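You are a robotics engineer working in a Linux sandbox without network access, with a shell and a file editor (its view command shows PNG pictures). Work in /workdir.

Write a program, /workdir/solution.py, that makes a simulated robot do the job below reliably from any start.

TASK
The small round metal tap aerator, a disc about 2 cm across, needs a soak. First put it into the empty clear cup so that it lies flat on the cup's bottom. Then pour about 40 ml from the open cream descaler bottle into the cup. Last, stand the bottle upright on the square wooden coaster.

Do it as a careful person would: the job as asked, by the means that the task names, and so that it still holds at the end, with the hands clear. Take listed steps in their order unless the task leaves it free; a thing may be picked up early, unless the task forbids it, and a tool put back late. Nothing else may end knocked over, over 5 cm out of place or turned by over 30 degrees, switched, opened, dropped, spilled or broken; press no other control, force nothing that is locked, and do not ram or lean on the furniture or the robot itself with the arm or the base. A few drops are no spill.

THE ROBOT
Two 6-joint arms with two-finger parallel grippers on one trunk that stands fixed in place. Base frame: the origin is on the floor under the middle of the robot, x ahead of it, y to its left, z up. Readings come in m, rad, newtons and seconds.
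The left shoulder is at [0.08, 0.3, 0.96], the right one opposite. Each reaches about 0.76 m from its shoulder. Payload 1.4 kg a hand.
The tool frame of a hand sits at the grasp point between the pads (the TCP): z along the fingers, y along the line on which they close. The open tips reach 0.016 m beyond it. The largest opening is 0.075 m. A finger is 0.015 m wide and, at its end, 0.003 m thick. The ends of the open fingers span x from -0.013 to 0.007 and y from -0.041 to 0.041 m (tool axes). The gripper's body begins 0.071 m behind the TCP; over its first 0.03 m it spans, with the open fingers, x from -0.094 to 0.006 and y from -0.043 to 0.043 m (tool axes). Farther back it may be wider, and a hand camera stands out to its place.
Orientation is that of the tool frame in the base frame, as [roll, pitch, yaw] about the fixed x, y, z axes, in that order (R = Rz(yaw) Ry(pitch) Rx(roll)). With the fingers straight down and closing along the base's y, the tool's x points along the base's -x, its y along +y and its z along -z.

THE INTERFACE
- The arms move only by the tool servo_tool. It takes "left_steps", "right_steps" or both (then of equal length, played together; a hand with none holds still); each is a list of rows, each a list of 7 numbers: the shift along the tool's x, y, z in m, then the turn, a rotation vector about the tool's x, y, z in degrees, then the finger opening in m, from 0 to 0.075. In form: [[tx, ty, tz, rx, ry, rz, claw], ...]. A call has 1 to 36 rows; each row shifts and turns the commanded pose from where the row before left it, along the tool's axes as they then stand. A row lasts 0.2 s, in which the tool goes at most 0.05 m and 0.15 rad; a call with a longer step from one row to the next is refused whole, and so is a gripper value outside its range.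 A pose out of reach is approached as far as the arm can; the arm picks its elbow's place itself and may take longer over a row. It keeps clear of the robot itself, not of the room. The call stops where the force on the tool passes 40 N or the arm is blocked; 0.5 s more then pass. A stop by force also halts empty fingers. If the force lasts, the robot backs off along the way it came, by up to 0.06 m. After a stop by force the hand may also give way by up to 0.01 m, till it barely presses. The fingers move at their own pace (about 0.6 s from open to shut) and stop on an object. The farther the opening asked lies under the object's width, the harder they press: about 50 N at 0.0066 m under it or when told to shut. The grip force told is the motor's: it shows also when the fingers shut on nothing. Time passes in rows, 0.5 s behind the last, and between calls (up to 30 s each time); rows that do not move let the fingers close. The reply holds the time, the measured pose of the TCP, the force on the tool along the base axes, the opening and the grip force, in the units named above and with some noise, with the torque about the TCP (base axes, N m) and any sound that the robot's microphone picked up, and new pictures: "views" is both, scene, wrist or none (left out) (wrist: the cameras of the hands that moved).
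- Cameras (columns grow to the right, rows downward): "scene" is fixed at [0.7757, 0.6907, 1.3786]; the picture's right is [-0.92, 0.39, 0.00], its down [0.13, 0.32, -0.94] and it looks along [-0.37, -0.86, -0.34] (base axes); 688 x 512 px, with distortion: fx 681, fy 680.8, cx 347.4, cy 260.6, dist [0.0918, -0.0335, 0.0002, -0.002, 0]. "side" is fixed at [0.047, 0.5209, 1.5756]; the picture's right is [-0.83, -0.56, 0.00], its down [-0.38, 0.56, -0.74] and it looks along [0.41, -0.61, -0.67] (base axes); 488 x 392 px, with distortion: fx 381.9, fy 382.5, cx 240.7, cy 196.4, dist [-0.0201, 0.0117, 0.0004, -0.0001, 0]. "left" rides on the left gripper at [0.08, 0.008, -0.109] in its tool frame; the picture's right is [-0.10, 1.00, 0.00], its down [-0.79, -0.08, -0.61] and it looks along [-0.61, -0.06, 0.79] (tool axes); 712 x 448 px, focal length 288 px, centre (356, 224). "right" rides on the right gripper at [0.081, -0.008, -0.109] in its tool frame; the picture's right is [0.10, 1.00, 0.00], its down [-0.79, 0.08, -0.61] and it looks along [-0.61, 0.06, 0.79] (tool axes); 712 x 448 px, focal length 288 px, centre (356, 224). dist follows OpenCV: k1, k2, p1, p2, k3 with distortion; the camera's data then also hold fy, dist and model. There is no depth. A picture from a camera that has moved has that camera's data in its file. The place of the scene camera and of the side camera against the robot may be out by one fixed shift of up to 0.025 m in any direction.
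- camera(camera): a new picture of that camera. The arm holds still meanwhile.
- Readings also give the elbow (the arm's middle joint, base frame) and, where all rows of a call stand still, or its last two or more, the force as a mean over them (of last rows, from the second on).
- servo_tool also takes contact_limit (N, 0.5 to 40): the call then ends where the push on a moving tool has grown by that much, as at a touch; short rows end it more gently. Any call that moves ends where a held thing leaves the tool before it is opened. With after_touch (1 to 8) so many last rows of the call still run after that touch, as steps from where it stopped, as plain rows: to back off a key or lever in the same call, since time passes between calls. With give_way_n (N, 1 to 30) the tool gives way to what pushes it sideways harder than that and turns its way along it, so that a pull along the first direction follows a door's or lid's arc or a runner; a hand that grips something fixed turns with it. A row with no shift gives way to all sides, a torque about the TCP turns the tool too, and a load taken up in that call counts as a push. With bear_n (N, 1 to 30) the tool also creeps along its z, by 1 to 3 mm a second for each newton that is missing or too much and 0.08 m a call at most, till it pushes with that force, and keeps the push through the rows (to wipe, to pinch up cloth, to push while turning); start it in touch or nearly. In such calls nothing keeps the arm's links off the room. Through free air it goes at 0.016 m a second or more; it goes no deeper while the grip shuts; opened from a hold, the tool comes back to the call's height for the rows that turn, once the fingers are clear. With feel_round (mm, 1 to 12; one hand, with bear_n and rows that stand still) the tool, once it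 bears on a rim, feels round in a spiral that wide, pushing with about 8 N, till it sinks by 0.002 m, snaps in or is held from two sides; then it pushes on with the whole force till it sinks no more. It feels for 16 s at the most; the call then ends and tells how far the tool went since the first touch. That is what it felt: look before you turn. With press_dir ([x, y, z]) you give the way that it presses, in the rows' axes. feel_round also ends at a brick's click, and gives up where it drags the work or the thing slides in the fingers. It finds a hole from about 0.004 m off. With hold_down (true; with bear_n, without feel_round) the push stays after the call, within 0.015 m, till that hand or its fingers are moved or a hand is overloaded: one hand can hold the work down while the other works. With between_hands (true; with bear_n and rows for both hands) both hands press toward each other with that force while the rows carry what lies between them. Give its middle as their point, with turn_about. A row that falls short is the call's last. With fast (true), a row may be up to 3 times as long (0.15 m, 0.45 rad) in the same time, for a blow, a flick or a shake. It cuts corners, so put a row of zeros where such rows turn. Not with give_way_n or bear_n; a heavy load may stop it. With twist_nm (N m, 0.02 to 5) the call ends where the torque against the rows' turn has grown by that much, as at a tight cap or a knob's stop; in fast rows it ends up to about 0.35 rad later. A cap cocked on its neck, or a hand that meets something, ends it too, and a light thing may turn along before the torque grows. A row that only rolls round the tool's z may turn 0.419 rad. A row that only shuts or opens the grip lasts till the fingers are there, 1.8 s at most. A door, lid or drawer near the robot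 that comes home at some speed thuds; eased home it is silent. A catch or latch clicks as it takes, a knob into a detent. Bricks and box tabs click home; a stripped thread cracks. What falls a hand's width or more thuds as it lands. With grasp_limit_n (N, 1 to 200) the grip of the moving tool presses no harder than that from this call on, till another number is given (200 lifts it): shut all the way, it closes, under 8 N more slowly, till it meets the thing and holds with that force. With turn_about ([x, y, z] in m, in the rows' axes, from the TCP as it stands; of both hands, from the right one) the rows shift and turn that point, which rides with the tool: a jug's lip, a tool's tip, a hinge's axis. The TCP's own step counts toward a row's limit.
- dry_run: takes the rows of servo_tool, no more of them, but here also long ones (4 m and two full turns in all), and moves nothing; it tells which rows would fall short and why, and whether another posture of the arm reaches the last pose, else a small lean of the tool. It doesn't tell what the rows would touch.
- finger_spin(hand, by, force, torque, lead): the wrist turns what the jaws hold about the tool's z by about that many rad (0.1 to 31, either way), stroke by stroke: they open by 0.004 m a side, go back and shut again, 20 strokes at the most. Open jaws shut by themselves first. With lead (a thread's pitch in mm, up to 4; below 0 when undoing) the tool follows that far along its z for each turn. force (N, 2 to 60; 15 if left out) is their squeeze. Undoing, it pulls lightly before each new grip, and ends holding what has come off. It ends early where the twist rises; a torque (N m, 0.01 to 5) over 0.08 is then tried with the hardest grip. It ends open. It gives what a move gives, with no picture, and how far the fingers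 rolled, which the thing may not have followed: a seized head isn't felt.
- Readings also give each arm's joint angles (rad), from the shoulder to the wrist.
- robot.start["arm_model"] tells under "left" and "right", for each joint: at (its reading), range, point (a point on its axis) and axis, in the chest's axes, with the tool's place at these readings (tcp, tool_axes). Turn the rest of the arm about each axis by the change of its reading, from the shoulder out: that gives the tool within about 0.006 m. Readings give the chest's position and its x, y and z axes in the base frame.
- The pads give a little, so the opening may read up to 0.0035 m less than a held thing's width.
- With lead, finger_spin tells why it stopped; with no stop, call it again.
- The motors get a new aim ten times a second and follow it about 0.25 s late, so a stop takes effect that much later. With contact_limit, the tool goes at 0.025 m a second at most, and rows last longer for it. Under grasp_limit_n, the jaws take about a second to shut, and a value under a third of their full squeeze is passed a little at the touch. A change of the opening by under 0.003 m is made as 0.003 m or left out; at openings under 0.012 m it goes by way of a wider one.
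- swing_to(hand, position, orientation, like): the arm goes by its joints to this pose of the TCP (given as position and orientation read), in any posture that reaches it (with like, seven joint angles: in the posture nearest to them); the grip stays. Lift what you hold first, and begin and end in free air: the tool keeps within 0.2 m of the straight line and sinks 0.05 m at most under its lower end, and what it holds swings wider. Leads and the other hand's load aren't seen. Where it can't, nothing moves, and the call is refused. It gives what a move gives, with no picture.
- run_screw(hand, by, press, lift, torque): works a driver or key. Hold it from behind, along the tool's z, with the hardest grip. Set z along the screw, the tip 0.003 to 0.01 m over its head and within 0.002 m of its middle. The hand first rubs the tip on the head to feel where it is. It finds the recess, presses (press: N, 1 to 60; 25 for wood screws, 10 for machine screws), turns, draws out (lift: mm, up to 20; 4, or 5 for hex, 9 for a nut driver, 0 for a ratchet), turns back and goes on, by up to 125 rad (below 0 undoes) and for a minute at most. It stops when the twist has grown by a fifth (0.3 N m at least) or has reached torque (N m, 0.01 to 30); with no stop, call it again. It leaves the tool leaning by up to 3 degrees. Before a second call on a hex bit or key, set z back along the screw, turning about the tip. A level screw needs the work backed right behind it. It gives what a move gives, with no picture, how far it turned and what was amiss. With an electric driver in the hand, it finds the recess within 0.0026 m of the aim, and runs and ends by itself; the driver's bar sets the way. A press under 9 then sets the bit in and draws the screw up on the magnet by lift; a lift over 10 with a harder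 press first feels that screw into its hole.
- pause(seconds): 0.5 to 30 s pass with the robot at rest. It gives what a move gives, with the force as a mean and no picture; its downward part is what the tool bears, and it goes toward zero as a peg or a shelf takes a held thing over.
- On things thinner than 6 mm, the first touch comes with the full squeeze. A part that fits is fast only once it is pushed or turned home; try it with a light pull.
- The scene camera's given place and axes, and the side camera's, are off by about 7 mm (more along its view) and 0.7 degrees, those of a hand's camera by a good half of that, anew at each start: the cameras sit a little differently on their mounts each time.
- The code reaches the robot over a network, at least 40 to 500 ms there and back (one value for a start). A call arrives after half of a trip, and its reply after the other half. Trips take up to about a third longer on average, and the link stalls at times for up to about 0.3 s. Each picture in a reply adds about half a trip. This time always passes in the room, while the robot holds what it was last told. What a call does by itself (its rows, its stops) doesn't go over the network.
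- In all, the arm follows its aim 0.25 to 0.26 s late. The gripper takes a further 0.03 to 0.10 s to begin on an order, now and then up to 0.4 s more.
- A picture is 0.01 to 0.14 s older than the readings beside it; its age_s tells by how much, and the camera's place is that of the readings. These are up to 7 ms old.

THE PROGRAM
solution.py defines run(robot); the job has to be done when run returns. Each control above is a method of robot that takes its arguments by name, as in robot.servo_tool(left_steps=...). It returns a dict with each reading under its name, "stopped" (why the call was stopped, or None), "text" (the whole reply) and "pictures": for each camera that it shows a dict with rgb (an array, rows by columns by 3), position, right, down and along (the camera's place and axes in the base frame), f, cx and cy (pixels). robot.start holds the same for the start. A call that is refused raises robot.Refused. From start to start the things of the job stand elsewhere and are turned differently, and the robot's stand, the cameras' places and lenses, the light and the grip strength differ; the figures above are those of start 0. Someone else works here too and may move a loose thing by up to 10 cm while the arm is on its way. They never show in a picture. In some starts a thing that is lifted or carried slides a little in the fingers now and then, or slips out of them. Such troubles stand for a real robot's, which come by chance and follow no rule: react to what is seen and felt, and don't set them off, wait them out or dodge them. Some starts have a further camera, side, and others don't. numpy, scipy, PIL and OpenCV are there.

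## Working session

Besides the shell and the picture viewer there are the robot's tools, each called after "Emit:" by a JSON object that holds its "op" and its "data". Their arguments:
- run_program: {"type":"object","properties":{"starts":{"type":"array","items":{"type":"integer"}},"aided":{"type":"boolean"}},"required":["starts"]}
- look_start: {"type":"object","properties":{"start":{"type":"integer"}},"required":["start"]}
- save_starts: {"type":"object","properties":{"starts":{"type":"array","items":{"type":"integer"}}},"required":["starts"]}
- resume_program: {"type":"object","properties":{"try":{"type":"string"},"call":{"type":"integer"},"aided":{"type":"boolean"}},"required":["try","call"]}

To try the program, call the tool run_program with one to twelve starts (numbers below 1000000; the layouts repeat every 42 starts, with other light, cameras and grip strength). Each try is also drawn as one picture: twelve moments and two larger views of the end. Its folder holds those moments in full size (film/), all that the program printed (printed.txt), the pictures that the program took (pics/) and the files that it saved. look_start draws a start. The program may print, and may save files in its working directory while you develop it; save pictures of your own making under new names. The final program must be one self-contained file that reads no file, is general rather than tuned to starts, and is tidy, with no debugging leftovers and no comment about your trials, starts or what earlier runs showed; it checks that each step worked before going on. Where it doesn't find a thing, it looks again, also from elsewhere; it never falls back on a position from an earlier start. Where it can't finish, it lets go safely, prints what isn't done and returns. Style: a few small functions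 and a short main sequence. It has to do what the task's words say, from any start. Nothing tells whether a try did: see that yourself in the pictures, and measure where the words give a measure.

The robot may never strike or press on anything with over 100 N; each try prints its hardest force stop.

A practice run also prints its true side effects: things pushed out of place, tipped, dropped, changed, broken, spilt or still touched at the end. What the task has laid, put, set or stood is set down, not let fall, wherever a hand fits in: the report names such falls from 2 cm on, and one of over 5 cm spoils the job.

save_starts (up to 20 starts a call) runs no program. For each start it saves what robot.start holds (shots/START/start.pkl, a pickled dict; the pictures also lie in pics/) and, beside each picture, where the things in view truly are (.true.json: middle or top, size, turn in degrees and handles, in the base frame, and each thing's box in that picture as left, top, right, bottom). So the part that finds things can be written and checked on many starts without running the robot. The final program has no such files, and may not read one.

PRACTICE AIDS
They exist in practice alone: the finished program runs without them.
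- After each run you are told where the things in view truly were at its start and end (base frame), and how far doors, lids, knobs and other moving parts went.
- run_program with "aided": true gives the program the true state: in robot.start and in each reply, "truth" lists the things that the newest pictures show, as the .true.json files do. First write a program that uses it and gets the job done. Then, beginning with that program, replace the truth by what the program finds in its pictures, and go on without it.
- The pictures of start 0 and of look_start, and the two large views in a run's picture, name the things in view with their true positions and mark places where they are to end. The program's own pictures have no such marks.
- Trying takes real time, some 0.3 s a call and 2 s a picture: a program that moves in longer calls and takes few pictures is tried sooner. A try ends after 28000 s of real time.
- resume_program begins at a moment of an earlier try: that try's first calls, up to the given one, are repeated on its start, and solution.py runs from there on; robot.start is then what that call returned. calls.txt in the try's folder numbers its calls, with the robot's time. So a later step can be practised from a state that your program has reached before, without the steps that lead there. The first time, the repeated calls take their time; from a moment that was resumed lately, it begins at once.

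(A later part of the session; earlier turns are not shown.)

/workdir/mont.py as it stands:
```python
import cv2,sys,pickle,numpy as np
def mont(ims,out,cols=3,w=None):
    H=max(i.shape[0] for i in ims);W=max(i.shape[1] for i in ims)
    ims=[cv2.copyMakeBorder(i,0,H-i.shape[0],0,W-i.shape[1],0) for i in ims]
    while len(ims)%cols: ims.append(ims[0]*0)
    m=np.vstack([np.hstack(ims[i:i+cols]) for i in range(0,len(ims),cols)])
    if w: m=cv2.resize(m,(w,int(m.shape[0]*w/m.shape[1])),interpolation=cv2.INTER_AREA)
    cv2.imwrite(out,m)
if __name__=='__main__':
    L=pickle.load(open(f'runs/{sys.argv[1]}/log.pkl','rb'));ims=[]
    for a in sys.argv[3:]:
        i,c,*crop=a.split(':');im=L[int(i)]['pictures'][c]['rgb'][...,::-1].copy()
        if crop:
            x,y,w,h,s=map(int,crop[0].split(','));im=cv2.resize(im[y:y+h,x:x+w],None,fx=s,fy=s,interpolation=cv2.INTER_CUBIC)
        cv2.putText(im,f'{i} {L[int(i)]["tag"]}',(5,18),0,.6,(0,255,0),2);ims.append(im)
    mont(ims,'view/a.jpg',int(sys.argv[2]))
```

```bash
cd /workdir; cat src/c_vis.py src/e_find.py
```

```text
# ---------------------------------------------------------------- seeing

# Round things by their profile (radius, height).
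PROFILES = {'aerator': [(0.0107, 0), (0.0107, 0.012)], 'cup': [(0.0233, 0.002), (0.0285, 0.06)],
            'bottle': [(0.026, 0), (0.03, 0.006), (0.03, 0.09), (0.018, 0.115), (0.018, 0.13)],
            'below bottle': [(0.03, -0.02), (0.03, 0)]}
# The outline of a finger as its hand's camera sees it, in tool axes, with y counted from the pad.
FINGER_EDGE = np.array([[-43.5, 0, -40], [-3.5, 0, 15], [6.5, 1, 15.5], [6.5, 6.8, -11], [6.5, 21.5, -50]]) / 1000


class View:
    """A picture together with its camera."""

    def __init__(self, picture):
        self.axes = np.array([picture[key] for key in ('right', 'down', 'along')])
        self.eye = np.array(picture['position'])
        self.focal = np.array([picture['f'], picture.get('fy', picture['f'])])
        self.centre = np.array([picture['cx'], picture['cy']]) - 0.5
        self.lens = picture.get('dist', np.zeros(4))[:4]
        self.light = np.log(picture['rgb'].astype(np.float32) + 20)
        self.free = np.ones(self.light.shape[:2], np.float32)
        self.cache = {}

    def project(self, points):
        local = (points - self.eye) @ self.axes.T
        x, y = np.moveaxis(local[..., :2] / local[..., 2:].clip(1e-3), -1, 0)
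        if np.any(self.lens):
            k1, k2, p1, p2 = self.lens
            r = np.minimum(x * x + y * y, 1)
            k = 1 + k1 * r + k2 * r * r
            x, y = x * k + 2 * p1 * x * y + p2 * (r + 2 * x * x), y * k + p1 * (r + 2 * y * y) + 2 * p2 * x * y
        return (np.stack([x, y], -1) * self.focal + self.centre).clip(-9000, 9000).astype(np.float32)

    def hide(self, pixels):
        """Leave out the part of the picture that these pixels span."""
        hull = cv2.convexHull(pixels.astype(np.int32))
        cv2.fillPoly(self.free, [hull], 0)
        cv2.polylines(self.free, [hull], True, 0, 5)

    def slopes(self, blur):
        """The gradients of brightness and of greyness, which tells most things from the orange wood."""
        if blur not in self.cache:
            tones = np.dstack([self.light.mean(2), 2 * (self.light[..., 2] - self.light[..., 0])])
            self.cache[blur] = np.dstack([ndimage.gaussian_filter(tones, (blur, blur, 0), order) * blur * 40
                                          for order in ((0, 1, 0), (1, 0, 0))])
        return self.cache[blur]

    def edges(self, pixels, blur):
        """For each piece of some polylines: the gradients across and along it, and whether it is in sight."""
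        step, middle = np.diff(pixels, axis=1), (pixels[:, 1:] + pixels[:, :-1]) / 2
        length = np.linalg.norm(step, axis=-1, keepdims=True)
        x, y = np.split(step / (length + 1e-6), 2, -1)
        dx, dy = np.split(sample(self.slopes(blur), middle), 2, -1)
        return dx * y - dy * x, dx * x + dy * y, sample(self.free, middle) * np.minimum(length[..., 0], 1)


def sample(image, pixels):
    return np.concatenate([cv2.remap(image, part, None, cv2.INTER_LINEAR)
                           for part in np.array_split(pixels, len(pixels) // 30000 + 1)])


def subdivide(line, pieces):
    line = np.asarray(line)
    along = np.r_[0, np.linalg.norm(np.diff(line, axis=0), axis=1).cumsum()]
    return np.stack([np.interp(np.linspace(0, along[-1], pieces + 1), along, values) for values in line.T], -1)


def outline(name, eye):
    """A thing's outline in its own axes, seen from eye: side, foot, side, and the edge of its top."""
    if name == 'coaster':
        square = subdivide(0.045 * np.array([[1, 1, 0], [-1, 1, 0], [-1, -1, 0], [1, -1, 0], [1, 1, 0]]), 40)
        behind = (eye[:, None, :2] * np.sign(square[:, :2]) * (abs(square[:, :2]) > 0.0449)).max(-1) < 0.045
        return np.concatenate([square + 0.012 * UP + 0 * eye[:, None], square + 0.012 * UP * behind[..., None]], 1)
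    profile = np.array(PROFILES[name])
    r, z = subdivide(profile, int(np.clip(profile[-1, 1] * 200, 4, 20))).T
    far = np.hypot(eye[:, :1], eye[:, 1:2])
    edge = np.arccos(np.clip((r + np.gradient(r, z) * (eye[:, 2:] - z)) / far, -1, 1))
    arc = np.linspace(-1, 1, 13)[1:]
    back = np.where((eye[:, 2:] > z[-1]) | (name == 'cup'), np.pi + (np.pi - edge[:, -1:]) * arc, -edge[:, -1:] * arc)
    angle = np.hstack([-edge[:, ::-1], edge[:, :1] * arc, edge[:, 1:], back, edge[:, -1:] * arc])
    r, z = (np.r_[v[::-1], [v[0]] * 12, v[1:], [v[-1]] * 24] for v in (r, z))
    return r[:, None] * heading(angle + np.arctan2(eye[:, 1:2], eye[:, :1])) + z[:, None] * UP


def drawn(view, name, T):
    """The pixels of a thing's outline for each of these poses."""
    eye = ((view.eye - T[:, None, :3, 3]) @ T[:, :3, :3])[:, 0]
    return view.project(carried(T, outline(name, eye)))


def strength(across, along, seen):
    """How well edges in the picture follow some polylines."""
    each = np.log1p((across ** 2).sum(-1)) - np.log1p((along ** 2).sum(-1))
    return (each * seen).sum(1) / (seen.sum(1) + 0.15 * seen.shape[1])


def climb(score, start, steps, rounds=7):
    """Search on ever finer grids about start, along the given steps, for the best score."""
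    grid = np.array(list(product(*[[0, -1, 1] if len(steps) > 3 else [0, -1, 1, -2, 2]] * len(steps)))) @ steps
    for scale in 0.7 ** np.arange(rounds):
        tries = start + scale * grid
        scores = score(tries)
        start = tries[scores.argmax()]
    return start, scores.max()


def camera_offset(shots):
    """How far a hand's camera sits from where it is said to, in its own axes, by the look of the open fingers."""
    def score(offsets, blur):
        total = 0
        for (view, T), flip in product(shots, (1, -1)):
            edge = carried(T, (subdivide(FINGER_EDGE, 60) + [0, OPEN / 2, 0]) * [1, flip, 1])
            total += strength(*view.edges(view.project(edge - (offsets @ view.axes)[:, None]), blur))
        return total / len(shots) / 2

    grid = np.array(list(product(*[np.arange(-0.011, 0.012, 0.001)] * 2, np.arange(-0.012, 0.013, 0.002))))
    return climb(lambda offsets: score(offsets, 1), grid[score(grid, 2).argmax()], 0.0005 * np.eye(3))


def likeness(view, name, T, blur):
    """How well the picture shows a thing at each of these poses."""
    across, along, seen = view.edges(drawn(view, name, T), blur)
    if name != 'bottle':
        return strength(across, along, seen)
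    # The label's dark band has edges like the foot, but the foot is greyer than what is below and the sides end there.
    across[:, 20:32] *= across[:, 20:32, 1:] > 0
    below = drawn(view, 'below bottle', T)
    return strength(across, along, seen) - sum(strength(*view.edges(side, blur)).clip(0) / 4
                                               for side in (below[:, :5], below[:, 16:21]))


def fit(view, name, guess, reach):
    """The pose at which a close view shows the thing, within about reach along guess's axes, and how clearly."""
    radius, height = ROOM[name][0][0], ROOM[name][-1][2]
    middle = guess[:3, 3] + height / 2 * guess[:3, 2]

    def poses(changes):
        R = guess[:3, :3] @ turn(changes[..., 3:] * [1, 1, 0]) @ about(UP, changes[..., 5])
        return pose(middle + changes[..., :3] - height / 2 * R[..., 2], R)

    def doubt(changes):
        return ((changes[:, :3] @ guess[:3, :3] / reach) ** 2).sum(1) / 2 + 4 * (changes[:, 3:5] ** 2).sum(1)

    def score(changes, blur=1):
        return likeness(view, name, poses(changes), blur) - doubt(changes)

    ray = middle - view.eye
    distance, across = np.linalg.norm(ray), np.cross(ray, guess[:3, 2])
    shifts = np.array([3, 3, 1.5 * distance / radius]) * distance / view.focal[0]
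    steps = np.diag([0, 0, 0, 0.12, 0.12, 0.16])
    steps[:3, :3] = [shift * v / np.linalg.norm(v) for shift, v in zip(shifts, (across, np.cross(across, ray), ray))]
    spans, spin = [np.arange(-n, n + 1) for n in np.max(reach) // shifts + 1], [5] * (name == 'coaster')
    tries = np.array(list(product(*spans, [0], [0], range(10 if spin else 1)))) @ steps
    tries = tries[doubt(tries) < 0.8]
    starts = tries[score(tries, 2).argsort()[-6:]]
    best = max((climb(score, start, steps[[0, 1, 2] + spin] / 3, 4) for start in starts), key=lambda found: found[1])
    change, clearness = climb(score, best[0], steps[[0, 1, 2, 3, 4] + spin] / 3, 9)
    return poses(change), clearness + doubt(change[None])[0]


class Gauge:
    """Follows the rising level in the cup from a camera at rest: the surface is an ellipse greener than the cup was."""

    def __init__(self, view, cup, level):
        self.heights = np.arange(level, 0.045, 0.0005)
        eye = (view.eye - cup[:3, 3]) @ cup[:3, :3]
        arc = np.arctan2(eye[1], eye[0]) + np.linspace(-1.25, 1.25, 40)
        z = self.heights[:, None, None]
        rings, outward = inner_radius(z) * heading(np.r_[arc, arc + np.pi]) + z * UP, np.repeat([-UP, UP], 40, 0)
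        self.inside, self.outside = (carried(cup, rings + offset * outward) for offset in (-0.0005, 0.0025))
        self.earlier = [self.contrast(view)]
        self.belief = 100 * (level - self.heights)

    def contrast(self, view):
        green = cv2.GaussianBlur(view.light[..., 1] - view.light[..., 0], (0, 0), 0.8)
        return sample(green, view.project(self.inside)) - sample(green, view.project(self.outside))

    def level(self, view):
        """The likeliest level, given this picture and that the level only rises, a little at a time."""
        contrast = self.contrast(view)
        evidence = np.tanh((contrast - self.earlier[0]) / 0.02).mean(1)
        evidence[:8] = np.r_[0.22, evidence[1:8].clip(max=0.26)]  # a wet floor looks much like a low level
        rise = self.heights[:, None] - self.heights
        self.belief = evidence + (0.6 * self.belief - (rise / np.where(rise > 0, 0.016, 0.003)) ** 2).max(1)
        if self.belief.argmax() == 0:
            self.earlier = self.earlier[-2:] + [contrast]
        return self.heights[self.belief.argmax()]


def inner_radius(height):
    return 0.0235 + height / 12


def millilitres(level):
    return max(level - CUP_FLOOR, 0) * np.pi * inner_radius((level + CUP_FLOOR) / 2) ** 2 * 1e6


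CLEAR = {'aerator': 1.3, 'cup': 0.7, 'bottle': 0.9, 'coaster': 0.5}
```

```bash
cd /workdir; cat src/d_arm.py src/f_job.py src/z_dbg.py
```

```text
# ---------------------------------------------------------------- one arm

DROOP = 0.006  # the hands hang about this much lower than they are read


class Arm:
    """Moves a hand by poses, and looks through its camera."""

    def __init__(self, robot, side):
        self.robot, self.side, self.name = robot, side, 'left' if side > 0 else 'right'
        self.read(robot.start)
        self.command, self.bias, self.opening = self.pose, np.zeros(3), OPEN
        self.camera_offset = np.zeros(3)
        self.holding = self.grip = None

    def read(self, reply):
        self.pose = pose(reply[self.name + '_position'],
                         Rotation.from_euler('xyz', reply[self.name + '_orientation']).as_matrix())
        self.width, self.clock = reply[self.name + '_gripper_width'], reply['t']

    def load(self):
        return load_balls(self.holding, self.grip) if self.holding else []

    def within_reach(self, T):
        return moved(T, -1.1 * max(posture(T, self.side)[1] - 0.5152, 0) * heading(bearing(self.side, T[:3, 3])))

    def follow(self, poses, step=0.03, swing=0.12, still=0, **options):
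        """Send the hand through these poses in straight lines."""
        rows = []
        for goal in (self.within_reach(moved(T, self.bias)) for T in poses):
            change = np.linalg.inv(self.command) @ goal
            count = max(np.linalg.norm(change[:3, 3]) / step, np.linalg.norm(rotation_vector(change[:3, :3])) / swing)
            for T in between(self.command, goal, int(count) + 1):
                change, self.command = np.linalg.inv(self.command) @ T, T
                rows.append([*change[:3, 3].tolist(), *np.degrees(rotation_vector(change[:3, :3])).tolist(), self.opening])
        rows += [[0] * 6 + [self.opening]] * still
        for first in range(0, len(rows), 36):
            reply = self.robot.servo_tool(**{self.name + '_steps': rows[first:first + 36]}, **options)
            self.read(reply)
            missed = np.linalg.norm((self.command - self.pose)[:3, 3])
            if reply['stopped'] or 'out of reach' in reply['text']:
                self.command = self.pose
            if self.holding and self.width < 0.012:
                self.holding = None
                raise Setback(f'something slipped out of the {self.name} hand')
            if reply['stopped'] or 'out of reach' in reply['text'] and missed > 0.045:
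                raise Setback(f"the {self.name} hand was held up: {reply['stopped'] or 'out of reach'}")

    def settle(self, T, tolerance=0.0025, step=0.02):
        """Go to a pose, and make up for the soft joints until it is read there."""
        self.follow([T], step)
        for _ in range(4):
            error = (T - self.pose)[:3, 3]
            if np.linalg.norm(error * [1, 1, 0.7]) < tolerance:
                break
            self.bias = (self.bias + 0.8 * error).clip(-0.035, 0.035)
            self.follow([T])

    def travel(self, goal, posts):
        """Go to a pose by a way that keeps clear of the posts."""
        if self.holding != 'bottle':
            self.bias = DROOP * UP
        pace = (0.015, 0.06) if self.holding else ()
        self.follow(plan_way(self.pose, goal, self.side, posts, self.width, self.load()), *pace)

    def swing_to(self, T):
        self.read(self.robot.swing_to(hand=self.name, position=T[:3, 3].tolist(),
                                      orientation=Rotation.from_matrix(T[:3, :3]).as_euler('xyz').tolist()))
        self.command, self.bias = T, np.zeros(3)

    def set_fingers(self, opening, **options):
        self.opening = opening
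        self.follow([], still=5, **options)

    def touch_down(self, T):
        """Sink from above the pose T until the hand or its load rests on something."""
        goal, stalled = moved(T, 0.012 * UP), 0
        self.follow([goal], 0.01)
        while stalled < 3 + max((self.pose - T)[2, 3] - 0.008, 0) / 0.005:
            height, goal = self.pose[2, 3], moved(goal, -0.003 * UP)
            if height < T[2, 3] - 0.025:
                raise Setback('there is nothing to stand on')
            self.bias[:2] += 0.5 * (T - self.pose)[:2, 3] * (stalled == 0)
            self.follow([goal], still=1)
            stalled = stalled + 1 if height - self.pose[2, 3] < 0.0008 else 0
        self.bias[2] -= (self.pose - goal)[2, 3]

    def look(self, past_load=False):
        """A picture from the hand's camera, with the fingers left out, and the bottle too if asked."""
        view = View(self.robot.camera(camera=self.name)['pictures'][self.name])
        view.eye = view.eye + self.camera_offset @ view.axes
        finger = np.vstack([FINGER_EDGE, [[0.0065, 0.025, -0.07], [-0.09, 0, -0.06]]]) + [0, self.width / 2, 0]
        for corners in (finger, finger * [1, -1, 1], list(product([0.008, -0.09], [-0.05, 0.05], [-0.062, -0.1]))):
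            view.hide(view.project(carried(self.pose, np.array(corners))))
        if past_load and self.holding:
            view.hide(drawn(view, self.holding, (self.pose @ self.grip)[None])[0])
        return view


# ---------------------------------------------------------------- handling things

WIDE = (0.04, 0.04, 0.03)  # how far a thing may seem to be from where another camera placed it


class Job:
    """What is known of the bench, and how far the work has come."""

    def __init__(self, robot):
        self.robot = robot
        self.arms = {side: Arm(robot, side) for side in (1, -1)}
        self.places = {}
        self.soaking = False
        self.level = CUP_FLOOR

    def other_arm(self, arm):
        other = self.arms[-arm.side]
        return as_posts(*bulk(other.pose, other.side, OPEN, other.load()))

    def posts(self, arm, *without):
        return np.vstack([obstacles(self.places, *without), self.other_arm(arm)])


def lookout(side, steep=False):
    """A pose high over the bench's edge from which the hand's camera sees the bench, aslant or from above."""
    x, y, z, yaw, tilt, roll = (0.406, 0.103, 1.232, 10.4, 49.7, 161) if steep else (0.331, 0.244, 1.158, -23.7, 33.5, -15)
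    return pose([x, y * side, z], aim(rad(yaw * side), rad(tilt)) @ about(UP, rad(roll * side)))


def get_ready(job):
    """Raise the hands, drawing them back first if they hang in front of the bench."""
    for arm in job.arms.values():
        (_, y, z), R = arm.pose[:3, 3], arm.pose[:3, :3]
        arm.follow([pose([0.25, y, height], R) for height in (z, 0.98) if z < 0.98] + [lookout(arm.side)])


def survey(job):
    """Look over the bench with the empty hands' cameras and the fixed ones, and place the things on it."""
    views = []
    for arm in job.arms.values():
        if not arm.holding:
            arm.swing_to(lookout(arm.side, steep=True))
            shots = [(arm.look(), arm.pose)]
            arm.swing_to(lookout(arm.side))
            shots.append((arm.look(), arm.pose))
            arm.camera_offset = arm.camera_offset + camera_offset(shots)[0]
            views += [view for view, _ in shots]
    views += [View(job.robot.camera(camera=name)['pictures'][name]) for name in ('scene', 'side')
              if name in job.robot.start['pictures']]
    absent = [arm.holding for arm in job.arms.values()] + ['aerator'] * job.soaking
    job.places = find_things(views, [name for name in ROOM if name not in absent])


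def sight(job, arm, name, foot, reach=WIDE):
    """The pose of a thing near foot as this hand's camera shows it; raises Setback if it isn't there."""
    seen, clearness = fit(arm.look(past_load=True), name, pose(foot, np.eye(3)), reach)
    if clearness < CLEAR[name]:
        raise Setback(f'the {name} is not where it was')
    job.places[name] = np.r_[seen[:2, 3], job.places[name][2]]
    return seen


def go_home(job, arm):
    """Take the hand out of the way; a bottle in it is kept upright."""
    if arm.holding == 'bottle':
        arm.travel(pose([0.36, 0.24 * arm.side, 1.03], np.eye(3)) @ np.linalg.inv(arm.grip), job.posts(arm))
    else:
        arm.travel(lookout(arm.side), job.posts(arm))
    if not arm.holding:
        arm.set_fingers(OPEN)


def withdraw(job):
    """Break off whatever the hands were doing, and clear the view of the bench."""
    for arm in sorted(job.arms.values(), key=lambda arm: not arm.holding):
        if arm.holding == 'bottle':
            axis = (arm.pose @ arm.grip)[:3, 2]
            upright = turn(np.cross(axis, UP) / np.sinc(np.arccos(axis[2]) / np.pi)) @ arm.pose[:3, :3]
            arm.follow([pose(arm.pose[:3, 3] + 0.04 * UP, upright)], 0.01, 0.08)
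        elif not arm.holding and arm.pose[2, 3] < BENCH + 0.15:
            arm.set_fingers(min(arm.width + 0.025, OPEN))
            arm.bias = DROOP * UP
            arm.follow([backed_off(arm.pose)], 0.015)
    for arm in sorted(job.arms.values(), key=lambda arm: bool(arm.holding)):
        go_home(job, arm)


def take(job, name, hold, plan):
    """Home in on a thing with the hand's camera, grip it and lift it."""
    arm, foot = job.arms[plan.side], job.places[name]
    T = moved(plan.take, -foot)
    way = np.arctan2(T[1, 2], T[0, 2])
    first = backed_off(T) if name == 'aerator' else pose(0.11 * UP - 0.08 * heading(way), aim(way, rad(48)))
    arm.set_fingers(hold.opening)
    arm.travel(arm.within_reach(moved(first, foot)), job.posts(arm))
    foot = sight(job, arm, name, foot + DROOP * UP)[:3, 3]
    if name == 'bottle':
        arm.follow([backed_off(moved(T, foot))])
    arm.settle(backed_off(moved(T, foot), 0.03 if name == 'aerator' else 0.05))
    seen = sight(job, arm, name, foot, 0.012)
    if name == 'aerator':
        arm.touch_down(moved(T, seen[:3, 3]))
        seen = sight(job, arm, name, seen[:3, 3], 0.008)
    else:
        arm.settle(moved(T, seen[:3, 3]), 0.004, 0.01)
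    arm.set_fingers(0, grasp_limit_n=hold.squeeze)
    if abs(arm.width - hold.width) > 0.005:
        raise Setback(f'the fingers missed the {name}')
    arm.holding, arm.grip = name, grip_on(seen, arm.pose)
    arm.grip[1, 3] = 0
    del job.places[name]
    arm.settle(moved(arm.pose, 0.03 * UP - 0.015 * heading(bearing(arm.side, foot))), 0.008, 0.008)


def check_grip(arm):
    """See how the bottle now sits in the fingers."""
    seen, clearness = fit(arm.look(), 'bottle', arm.pose @ arm.grip, (0.012, 0.005, 0.02))
    if clearness < CLEAR['bottle']:
        raise Setback('the bottle has shifted in the fingers')
    arm.grip = grip_on(seen, arm.pose)


def let_go(arm, opening):
    arm.holding = None
    arm.set_fingers(opening)


def set_down(job, arm, goal, *without):
    """Carry the held thing to goal, lower it until it stands, let go and back off."""
    name = arm.holding
    arm.travel(moved(plan_setting(job.places, arm.side, name, arm.grip, goal, *without).put, 0.04 * UP),
               job.posts(arm, *without))
    if name == 'bottle':
        check_grip(arm)
    arm.touch_down(moved(plan_setting(job.places, arm.side, name, arm.grip, goal, *without).put, DROOP * UP))
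    foot = (arm.pose @ arm.grip)[:3, 3]
    job.places[name] = np.r_[foot[:2], goal[2]]
    let_go(arm, min(arm.width + 0.025, OPEN))
    arm.bias = DROOP * UP + (arm.bias * [1, 1, 0])
    arm.follow([backed_off(arm.pose)], 0.015)
    sight(job, arm, name, foot, 0.02)
    go_home(job, arm)


def put_aside(job, arm, stage):
    """Stand the held thing on a free spot that suits both this hand and the stage that comes next."""
    def trouble(spot):
        setting = plan_setting(job.places, arm.side, arm.holding, arm.grip, spot).risk
        return setting ** 3 + min(stage({**job.places, arm.holding: spot}).risk, 1.5) ** 3 if setting < 1 else 9 + setting

    set_down(job, arm, min(free_spots(job.places, arm.holding), key=trouble))


def holder(job, name, can_go_on, stage):
    """The arm that holds the named thing and can go on with it, if any; whatever else is held is put aside."""
    for arm in job.arms.values():
        if arm.holding == name and can_go_on(arm):
            return arm
        if arm.holding:
            put_aside(job, arm, stage)


def prepare(job, *stages):
    """The plan for the first of these stages, after moving aside or nearer what makes it hard."""
    for _ in range(3):
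        plan = stages[0](job.places)
        relay = plan_relay(job.places, stages) if plan.risk > 0.85 else None
        if relay is None:
            break
        name, spot, carry = relay
        take(job, name, RELAY[name], carry)
        set_down(job, job.arms[carry.side], spot)
    plan = stages[0](job.places)
    if plan.risk > 1.25:
        raise Setback('there is no clear way to do it')
    return plan


# ---------------------------------------------------------------- the job

def put_aerator_in_cup(job):
    holder(job, None, lambda arm: False, plan_insertion)
    plan = prepare(job, plan_insertion, plan_pouring)
    arm, R = job.arms[plan.side], plan.put[:3, :3]
    take(job, 'aerator', PINCH, plan)
    height = np.interp(-R[2, 2], [0.35, 0.7], [0.062, 0.056])
    T = pose(height * UP - R @ (arm.grip @ [0, 0, 0.006, 1])[:3], R)
    near = 0.025 * UP - 0.03 * heading(bearing(arm.side, job.places['cup']))
    arm.travel(moved(T, job.places['cup'] + near + 0.01 * UP), job.posts(arm))
    cup = sight(job, arm, 'cup', job.places['cup'] + DROOP * UP)
    arm.settle(moved(T, target_in(cup[:3, 3], arm.side) + near * [0.3, 0.3, 0.7]))
    cup = sight(job, arm, 'cup', cup[:3, 3], 0.012)
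    arm.settle(moved(T, target_in(cup[:3, 3] + 0.06 * (cup[:3, 2] - UP), arm.side)), 0.003, 0.006)
    let_go(arm, arm.width + 0.008)
    arm.follow([moved(arm.pose, near * [0.3, 0.3, 1]), moved(arm.pose, near * [2, 2, 1.2])], 0.01)
    if fit(arm.look(), 'aerator', moved(cup, CUP_FLOOR * UP), (0.025, 0.025, 0.008))[1] < CLEAR['aerator']:
        raise Setback('the aerator is not seen to lie flat in the cup')
    job.soaking = True
    go_home(job, arm)


def dose(job, arm, watcher, tipped):
    """Tip the bottle bit by bit while the other hand's camera reads the level in the cup."""
    view = watcher.look()
    cup, clearness = fit(view, 'cup', pose(job.places['cup'] + DROOP * UP, np.eye(3)), WIDE)
    if clearness < CLEAR['cup']:
        raise Setback('the cup cannot be seen well')
    gauge, tip = Gauge(view, cup, job.level), 60
    while millilitres(job.level) < DOSE - 4:
        start = job.level
        while millilitres(job.level) < DOSE - 3:
            clock = arm.clock
            arm.follow([tipped(tip)], swing=0.03)
            arm.bias += 0.3 * (tipped(tip) - arm.pose)[:3, 3]
            job.level = gauge.level(watcher.look())
            tip += min(arm.clock - clock, 1.5) * (0.3 if job.level > start else 1 if tip > 66 else 2)
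            if tip > 100:
                raise Setback('the bottle is empty')
        arm.follow([tipped(tip - 12)], swing=0.07, still=8)
        job.level, tip = gauge.level(watcher.look()), tip - 4
    arm.follow([tipped(55)], swing=0.06)


def pour_descaler(job):
    if millilitres(job.level) >= DOSE - 4:
        return
    arm = holder(job, 'bottle', lambda arm: pours(job.places, arm.side, arm.grip)[0].risk < 0.85, plan_pouring)
    if arm is None:
        plan = prepare(job, plan_pouring)
        arm = job.arms[plan.side]
        take(job, 'bottle', BODY, plan)
    check_grip(arm)
    pour, watch = plan_watched_pour(job.places, arm.side, arm.grip)
    cup, watcher = job.places['cup'] + DROOP * UP, job.arms[watch.side]

    def tipped(tip):
        return pour_poses(target_in(cup, arm.side), arm.grip, pour.yaw, pour.swing, np.array(tip))

    arm.travel(tipped(0), job.posts(arm))
    arm.follow([tipped(15)], 0.01, 0.06)
    arm.settle(tipped(30), 0.006, 0.01)
    check_grip(arm)
    seen = sight(job, arm, 'cup', cup)
    cup = seen[:3, 3] + 0.06 * (seen[:3, 2] - UP)
    arm.follow([tipped(42)], 0.01, 0.06)
    arm.settle(tipped(55), 0.004, 0.01)
    watcher.set_fingers(0)
    watcher.travel(watch.put, job.posts(watcher))
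    job.robot.pause(seconds=2)
    dose(job, arm, watcher, tipped)
    go_home(job, watcher)
    arm.follow([tipped(tip) for tip in (42, 30, 15, 0)], 0.01, 0.06)


def stand_bottle_on_coaster(job):
    def top():
        return job.places['coaster'] + 0.012 * UP

    arm = holder(job, 'bottle', lambda arm: plan_setting(job.places, arm.side, 'bottle', arm.grip, top(),
                                                         'coaster').risk < 0.9, plan_standing)
    if arm is None:
        plan = prepare(job, plan_standing)
        arm = job.arms[plan.side]
        take(job, 'bottle', BODY, plan)
    arm.travel(plan_watch(job.places, arm.side, 'coaster', job.other_arm(arm), arm.load()).put, job.posts(arm))
    sight(job, arm, 'coaster', job.places['coaster'] + DROOP * UP)
    set_down(job, arm, top(), 'coaster')


def run(robot):
    job = Job(robot)
    steps = [put_aerator_in_cup, pour_descaler, stand_bottle_on_coaster]
    for attempt in range(6):
        try:
            withdraw(job) if attempt else get_ready(job)
            survey(job)
            while steps:
                steps[0](job)
                steps.pop(0)
            return
        except (Setback, robot.Refused) as setback:
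            print('Starting over from here:', setback)
    print('Not done:', ', '.join(step.__name__.replace('_', ' ') for step in steps))


# ================= development only: logging =================
import pickle, traceback
np.set_printoptions(suppress=True, precision=4, linewidth=200)
KEY={'aerator':'tap aerator','cup':'dosing cup','bottle':'descaler bottle','coaster':'split wooden coaster','pad':'paint pad','sprayer':'pressure sprayer','cap':'descaler cap'}
LOG=[];TRUTH={};STATE={'n':0,'t':0};_OUT=open('out.txt','w')
def say(*a): _OUT.write('%3d %5.1f '%(STATE['n'],STATE['t'])+' '.join(map(str,a))+'\n');_OUT.flush()
def mm(v): return (np.asarray(v)*1e3).round(1)
class Spy:
    def __init__(s,r): s.r=r;s.start=r.start;s.Refused=r.Refused;s.note(r.start)
    def note(s,r):
        STATE['t']=r.get('t',STATE['t'])
        for t in r.get('truth',[]):
            for k,n in KEY.items():
                if t['name']==n: TRUTH[k]=t
        for l in r.get('text','').split('\n'):
            if any(w in l for w in('sound','reach','stopped','heard')): say('TEXT',l[:200])
    def __getattr__(s,name):
        def call(**k):
            STATE['n']+=1;r=getattr(s.r,name)(**k);s.note(r);return r
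        return call
def tfoot(k):
    t=TRUTH.get(k);return None if t is None else np.r_[t['centre'][:2],t['foot_top_z'][0]]
_vi=View.__init__
def vi(s,p):
    _vi(s,p);s.pic=p;s.truth=dict(TRUTH);s.n=STATE['n']
View.__init__=vi
def pack(v): return dict(pic=v.pic,eye=v.eye,free=cv2.imencode('.png',(v.free*255).astype(np.uint8))[1],truth=v.truth,n=v.n)
_fit=fit
def fit(view,name,guess,reach):
    T,c=_fit(view,name,guess,reach);LOG.append(dict(kind='fit',view=pack(view),name=name,guess=guess,reach=reach,T=T,c=c,arms={s:a.pose for s,a in JOB.arms.items()}))
    f=tfoot(name);say('fit#%d'%(len(LOG)-1),name,'%.2f'%c,'moved',mm((T-guess)[:3,3]),'lean',np.degrees(T[:2,2]).round(1),'' if f is None else 'vs truth %s tilt %s'%(mm(T[:3,3]-f),TRUTH[name]['tilt']))
    return T,c
_level=Gauge.level
def level(s,view):
    l=_level(s,view);LOG.append(dict(kind='level',view=pack(view),level=l));b=TRUTH.get('bottle',{})
    say('level#%d %.1f mm %.1f ml'%(len(LOG)-1,l*1e3,millilitres(l)),b.get('tilt'),b.get('centre'));return l
Gauge.level=level
def wrap(obj,name,fmt):
    f=getattr(obj,name) if obj else globals()[name]
    def g(*a,**k):
        n=STATE['n'];r=f(*a,**k);say(name,'(%d calls)'%(STATE['n']-n),fmt(r,*a,**k));return r
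    setattr(obj,name,g) if obj else globals().__setitem__(name,g)
def yt(T): return None if T is None else '%s %d/%d'%(T[:3,3].round(3),np.degrees(np.arctan2(T[1,2],T[0,2])),np.degrees(np.arccos(-T[2,2])))
wrap(Arm,'settle',lambda r,s,T,*a:'%s err %s bias %s'%(s.name,mm((s.pose-T)[:3,3]),mm(s.bias)))
wrap(Arm,'touch_down',lambda r,s,T:'%s err %s bias %s'%(s.name,mm((s.pose-T)[:3,3]),mm(s.bias)))
wrap(Arm,'travel',lambda r,s,T,p:'%s to %s err %s'%(s.name,yt(T),mm((s.pose-T)[:3,3])))
wrap(Arm,'set_fingers',lambda r,s,o,**k:'%s %.3f -> %.4f'%(s.name,o,s.width))
wrap(None,'prepare',lambda p,*a:'risk %.2f side %d take %s put %s'%(p.risk,p.side,yt(p.take),yt(p.put)))
wrap(None,'plan_relay',lambda r,*a:r and (r[0],r[1],r[2].risk,r[2].side))
wrap(None,'plan_watched_pour',lambda r,*a:'%.2f yaw %d swing %d watch %.2f %s'%(r[0].risk,np.degrees(r[0].yaw),np.degrees(r[0].swing),r[1].risk,yt(r[1].put)))
wrap(None,'take',lambda r,j,n,h,p:'%s grip %s'%(n,mm(j.arms[p.side].grip[:3,3])))
wrap(None,'check_grip',lambda r,a:'grip %s %s'%(mm(a.grip[:3,3]),np.degrees(np.arctan2(a.grip[1:3,2],-a.grip[0,2])).round(1)))
wrap(None,'camera_offset',lambda r,*a:(mm(r[0]),round(r[1],2)))
_find=globals().get('find_things')
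def find_things(views,*a):
    LOG.append(dict(kind='survey',views=[pack(v) for v in views],truth=dict(TRUTH)))
    if _find is None:
        P={k:np.r_[t['centre'][:2],BENCH] for k,t in TRUTH.items() if k in a[0]};d=.018*heading(rad(TRUTH['pad']['yaw']));P['pad end']=P['pad']+d;P['pad']=P['pad']-d;return P
    P=_find(views,*a);LOG[-1]['places']=dict(P);say('survey#%d'%(len(LOG)-1),{k:tuple(map(float,(p[:2].round(3) if k not in TRUTH else mm((p-tfoot(k))[:2])))) for k,p in P.items()});return P
_ji=Job.__init__
def ji(s,r):
    global JOB;_ji(s,r);JOB=s
Job.__init__=ji
_pr=print
def print(*a): say('PRINT',*a);_pr(*a)
_run=run
def run(robot):
    try: _run(Spy(robot))
    except Exception: say(traceback.format_exc());print(traceback.format_exc().split('\n')[-2])
    finally: pickle.dump(LOG,open('log.pkl','wb'))
```

```bash
cd /workdir; cat lib.py ed.py t13.py build.sh summ.py; for s in 2 11; do echo == $s; cut -c1-170 runs/014_start$s/out.txt; done
```

```text
exec(''.join(open(f'/workdir/src/{n}.py').read() for n in('a_geo','b_plan','c_vis')))
import pickle,sys,time,glob,os
from mont import mont
np.set_printoptions(suppress=True,precision=4,linewidth=200)
KEY={'aerator':'tap aerator','cup':'dosing cup','bottle':'descaler bottle','coaster':'split wooden coaster','pad':'paint pad','sprayer':'pressure sprayer','cap':'descaler cap'}
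def TT(r,h): return pose(np.array(r[h+'_position']),Rotation.from_euler('xyz',r[h+'_orientation']).as_matrix())
def rgb(v): return np.clip(np.exp(v.light)-20+.5,0,255).astype(np.uint8)[...,::-1].copy()
def crop(v,lines,size=300,pad=.35,cols=((0,255,0),(255,0,0),(0,0,255)),text=''):
    uv=np.concatenate(lines);lo,hi=uv.min(0),uv.max(0);c=(lo+hi)/2;w=max((hi-lo).max()*(1+2*pad),30);s=size/w
    M=np.float32([[s,0,size/2-s*c[0]],[0,s,size/2-s*c[1]]]);im=cv2.warpAffine(rgb(v),M,(size,size),flags=cv2.INTER_CUBIC)
    for l,col in zip(lines,list(cols)*9):
        for p in l@M[:,:2].T+M[:,2]: cv2.circle(im,(int(p[0]*16),int(p[1]*16)),14,col,-1,cv2.LINE_AA,4)
    cv2.putText(im,text,(3,14),0,.45,(0,0,0),3);cv2.putText(im,text,(3,14),0,.45,(255,255,255),1);return im
def unpack(p):
    v=View(p['pic']);v.eye=p['eye'];v.free=(cv2.imdecode(p['free'],0)/255).astype(np.float32);v.truth=p['truth'];return v
def load(run): return pickle.load(open(glob.glob('/workdir/runs/%s/log.pkl'%(run.replace('s','_start') if 's' in run else run+'*'))[0],'rb'))
def sub(f,a,b):
    f='/workdir/src/'+f;s=open(f).read();assert s.count(a)==1,(f,a,s.count(a));open(f,'w').write(s.replace(a,b))
def span(f,a,b,new):
    f='/workdir/src/'+f;s=open(f).read();i=s.index(a);j=s.index(b,i+1) if b else len(s);open(f,'w').write(s[:i]+new+s[j:])
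from lib import *
# usage: t13.py run:idx,idx ... [z]  (z = zoomed crops)
zoom='z' in sys.argv;ims=[]
for a in sys.argv[1:]:
  if a=='z':continue
  run,_,ix=a.partition(':');L=load(run)
  for i in ([int(x) for x in ix.split(',')] if ix[:1].isdigit() else [i for i,e in enumerate(L) if e['kind']=='fit' and ix in e['name']]):
    e=L[i];v=unpack(e['view']);txt='%s #%d %s %.2f'%(run[-4:],i,e['name'],e['c'])
    if zoom: ims.append(crop(v,[drawn(v,e['name'],e['T'][None])[0]],size=270,pad=.6 if e['name']=='aerator' else .25,text=txt));continue
    im=rgb(v);im[v.free<.5]=im[v.free<.5]*.7+np.array([40,0,0])
    for T,c in((e['guess'],(255,80,0)),(e['T'],(0,255,0))):
        for p in drawn(v,e['name'],T[None])[0]: cv2.circle(im,(int(p[0]*16),int(p[1]*16)),18,c,-1,cv2.LINE_AA,4)
    cv2.putText(im,txt,(3,14),0,.5,(255,255,255),1);ims.append(im)
mont(ims,'view/a.jpg',6 if zoom else 2 if len(ims)<7 else 3)
#!/bin/bash
cd /workdir; cat src/[a-f]_*.py > final.py
if [ "$1" = final ]; then cp final.py solution.py; else cat final.py $(ls src/y_aid.py 2>/dev/null) src/z_dbg.py > solution.py; fi
python3 -m py_compile solution.py && wc -l final.py
import pickle,json,glob,os,sys
import numpy as np
def truth(s):
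    T={}
    for f in glob.glob(f'shots/{s}/pics/*.true.json'):
        for t in json.load(open(f))['things']:
            T.setdefault(t['name'],t)
    return T
if __name__=='__main__':
  for s in sorted(int(x) for x in os.listdir('shots')):
    d=pickle.load(open(f'shots/{s}/start.pkl','rb'))
    T=truth(s)
    print(s,list(d['pictures']),d['pictures']['scene']['position'],d['pictures']['scene']['rgb'].shape,d['pictures']['scene']['f'],d['left_position'],d['chest position'])
    for n,t in T.items():
        if any(k in n for k in('aerator','cup','descaler','coaster')):
            print('    ',n,t['centre'],t.get('size'),t.get('yaw'),t.get('foot_top_z'))
    print('     other:',[(n,t['centre'][:2]) for n,t in T.items() if 'size' in t and not any(k in n for k in('aerator','cup','descaler','coaster'))])
== 2
  6  10.8 camera_offset (0 calls) (array([ 0.8, -0.6, 10.7]), np.float32(2.55))
 10  15.9 camera_offset (0 calls) (array([  1.1,  -7.8, -13.5]), np.float32(1.89))
 12  15.9 plan_relay (0 calls) None
 12  15.9 prepare (0 calls) risk 0.88 side -1 take [0.48  0.031 0.919] 53/25 put [ 0.448 -0.065  0.966] 31/23
 13  21.5 set_fingers (1 calls) right 0.045 -> 0.0449
 14  25.3 travel (1 calls) right to [0.462 0.008 0.982] 53/25 err [-0.9 -1.3 10.5]
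 15  25.3 fit#1 aerator 2.37 moved [-12.3 -17.  -11.5] lean [ 1.8 -0.5] vs truth [-12.3 -17.   -5.5] tilt 0
 20  31.7 settle (5 calls) right err [0.1 0.3 2.8] bias [ 0.8 -2.  -3.9]
 21  31.7 fit#2 aerator 2.61 moved [ 3.8 -3.6 -2.3] lean [ 4.  -1.8] vs truth [ -8.5 -20.6  -7.8] tilt 0
 28  41.6 touch_down (7 calls) right err [ 2.9  2.6 18.4] bias [  2.2  -1.3 -28.3]
 29  41.6 fit#3 aerator 2.42 moved [ 3.2 -0.2 -0.7] lean [ 5.  -1.2] vs truth [ -8.3 -21.8  -8.4] tilt 0
 30  46.3 set_fingers (1 calls) right 0.000 -> 0.0145
 30  46.3 PRINT Starting over from here: the fingers missed the aerator
 31  48.4 set_fingers (1 calls) right 0.040 -> 0.0396
 33  52.3 travel (1 calls) left to [0.331 0.244 1.158] -23/33 err [0.3 0.1 6.3]
 34  54.2 set_fingers (1 calls) left 0.075 -> 0.0749
 35  57.8 travel (1 calls) right to [ 0.331 -0.244  1.158] 23/33 err [1.8 0.2 5.1]
 36  59.9 set_fingers (1 calls) right 0.075 -> 0.0746
 40  63.9 camera_offset (0 calls) (array([ -0.3,   0.1, -10.2]), np.float32(1.11))
 44  69.0 camera_offset (0 calls) (array([-0.3,  9.7,  2.8]), np.float32(2.24))
 46  69.0 plan_relay (0 calls) None
 46  69.0 prepare (0 calls) risk 1.21 side 1 take [0.488 0.04  0.919] -23/20 put [0.432 0.032 0.966] -5/23
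 47  77.4 set_fingers (1 calls) left 0.045 -> 0.0449
 48  80.8 travel (1 calls) left to [0.466 0.049 0.985] -23/20 err [2.2 1.2 9.2]
 49  80.8 fit#5 aerator 2.33 moved [-3.6 -6.6  8.8] lean [-4.7  1.5] vs truth [-3.6 -6.6 14.8] tilt 0
 54  87.1 settle (5 calls) left err [-1.  -0.2  3.1] bias [-0.4 -0.2 -1.2]
 55  87.1 fit#6 aerator 2.05 moved [-1.   1.   0.4] lean [-3.7  1.2] vs truth [-6.6 -5.6 15.2] tilt 0
 65 100.5 touch_down (10 calls) left err [ 1.3 -3.9  1.3] bias [  0.9   2.5 -17.4]
 66 100.5 fit#7 aerator 1.95 moved [ 2.4  2.7 -0.8] lean [-2.3  1.2] vs truth [-9.1 -2.9 14.4] tilt 0
 67 107.8 set_fingers (1 calls) left 0.000 -> 0.0152
 67 107.8 PRINT Starting over from here: the fingers missed the aerator
 68 109.9 set_fingers (1 calls) left 0.040 -> 0.0403
 70 115.4 travel (1 calls) left to [0.331 0.244 1.158] -23/33 err [1.1 0.  2.3]
 71 117.4 set_fingers (1 calls) left 0.075 -> 0.0749
 72 119.0 travel (1 calls) right to [ 0.331 -0.244  1.158] 23/33 err [-0.2 -0.6  6.5]
 73 120.9 set_fingers (1 calls) right 0.075 -> 0.0746
 77 125.0 camera_offset (0 calls) (array([ 0.2, -0.2, 10.3]), np.float32(2.53))
 81 129.9 camera_offset (0 calls) (array([-2.3, -0.3,  1.1]), np.float32(1.28))
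 83 129.9 plan_relay (0 calls) None
 83 129.9 PRINT Starting over from here: there is no clear way to do it
 84 137.4 travel (1 calls) left to [0.331 0.244 1.158] -23/33 err [0.7 0.1 5.8]
 85 139.3 set_fingers (1 calls) left 0.075 -> 0.0749
 86 140.9 travel (1 calls) right to [ 0.331 -0.244  1.158] 23/33 err [-0.6 -0.2  4.6]
 87 142.8 set_fingers (1 calls) right 0.075 -> 0.0746
 91 146.8 camera_offset (0 calls) (array([-1. , -2.4, -9.7]), np.float32(0.98))
 95 151.8 camera_offset (0 calls) (array([ 3.6, -0.5,  0.6]), np.float32(1.9))
 97 151.8 plan_relay (0 calls) None
 97 151.8 PRINT Starting over from here: there is no clear way to do it
 98 159.0 travel (1 calls) left to [0.331 0.244 1.158] -23/33 err [ 0.4 -0.3  5.9]
 99 160.9 set_fingers (1 calls) left 0.075 -> 0.0749
100 162.4 travel (1 calls) right to [ 0.331 -0.244  1.158] 23/33 err [ 0.3 -0.5  5.4]
101 164.3 set_fingers (1 calls) right 0.075 -> 0.0746
105 168.4 camera_offset (0 calls) (array([1.1, 3.3, 7.4]), np.float32(2.8))
109 173.4 camera_offset (0 calls) (array([-3. , -0.5, -0. ]), np.float32(2.39))
111 173.4 plan_relay (0 calls) None
111 173.4 PRINT Starting over from here: there is no clear way to do it
112 181.0 travel (1 calls) left to [0.331 0.244 1.158] -23/33 err [ 1.7 -0.2  6.4]
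113 182.9 set_fingers (1 calls) left 0.075 -> 0.0749
114 184.5 travel (1 calls) right to [ 0.331 -0.244  1.158] 23/33 err [-1.  -0.1  5.3]
115 186.4 set_fingers (1 calls) right 0.075 -> 0.0746
119 190.4 camera_offset (0 calls) (array([ 0. , -0.2, -8.5]), np.float32(0.57))
123 195.4 camera_offset (0 calls) (array([ 2.8,  1.2, -2. ]), np.float32(1.94))
125 195.4 plan_relay (0 calls) None
125 195.4 PRINT Starting over from here: there is no clear way to do it
125 195.4 PRINT Not done: put aerator in cup, pour descaler, stand bottle on coaster
== 11
  2   2.4 TEXT right hand out of reach, approached as far as the arm can: row 1 (row 1: joint 4 at its end (1 is at the shoulder); short by 0.011 m and 0.017 rad)
  2   2.4 PRINT Starting over from here: the right hand was held up: out of reach
  3   4.0 set_fingers (1 calls) right 0.075 -> 0.0750
  4   4.8 TEXT right hand out of reach, approached as far as the arm can: row 1 (row 1: joint 4 at its end (1 is at the shoulder); short by 0.012 m and 0.0 rad)
  4   4.8 PRINT Starting over from here: the right hand was held up: out of reach
  5   6.4 set_fingers (1 calls) right 0.075 -> 0.0750
  6   7.2 TEXT right hand out of reach, approached as far as the arm can: row 1 (row 1: joint 4 at its end (1 is at the shoulder); short by 0.013 m and 0.0 rad)
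  6   7.2 PRINT Starting over from here: the right hand was held up: out of reach
  7   8.8 set_fingers (1 calls) right 0.075 -> 0.0750
  8   9.6 TEXT right hand out of reach, approached as far as the arm can: row 1 (row 1: joint 4 at its end (1 is at the shoulder); short by 0.011 m and 0.0 rad)
  8   9.6 PRINT Starting over from here: the right hand was held up: out of reach
  9  11.2 set_fingers (1 calls) right 0.075 -> 0.0750
 10  12.0 TEXT right hand out of reach, approached as far as the arm can: row 1 (row 1: joint 4 at its end (1 is at the shoulder); short by 0.012 m and 0.0 rad)
 10  12.0 PRINT Starting over from here: the right hand was held up: out of reach
 11  13.6 set_fingers (1 calls) right 0.075 -> 0.0750
 12  14.4 TEXT right hand out of reach, approached as far as the arm can: row 1 (row 1: joint 4 at its end (1 is at the shoulder); short by 0.013 m and 0.0 rad)
 12  14.4 PRINT Starting over from here: the right hand was held up: out of reach
 12  14.4 PRINT Not done: put aerator in cup, pour descaler, stand bottle on coaster
```

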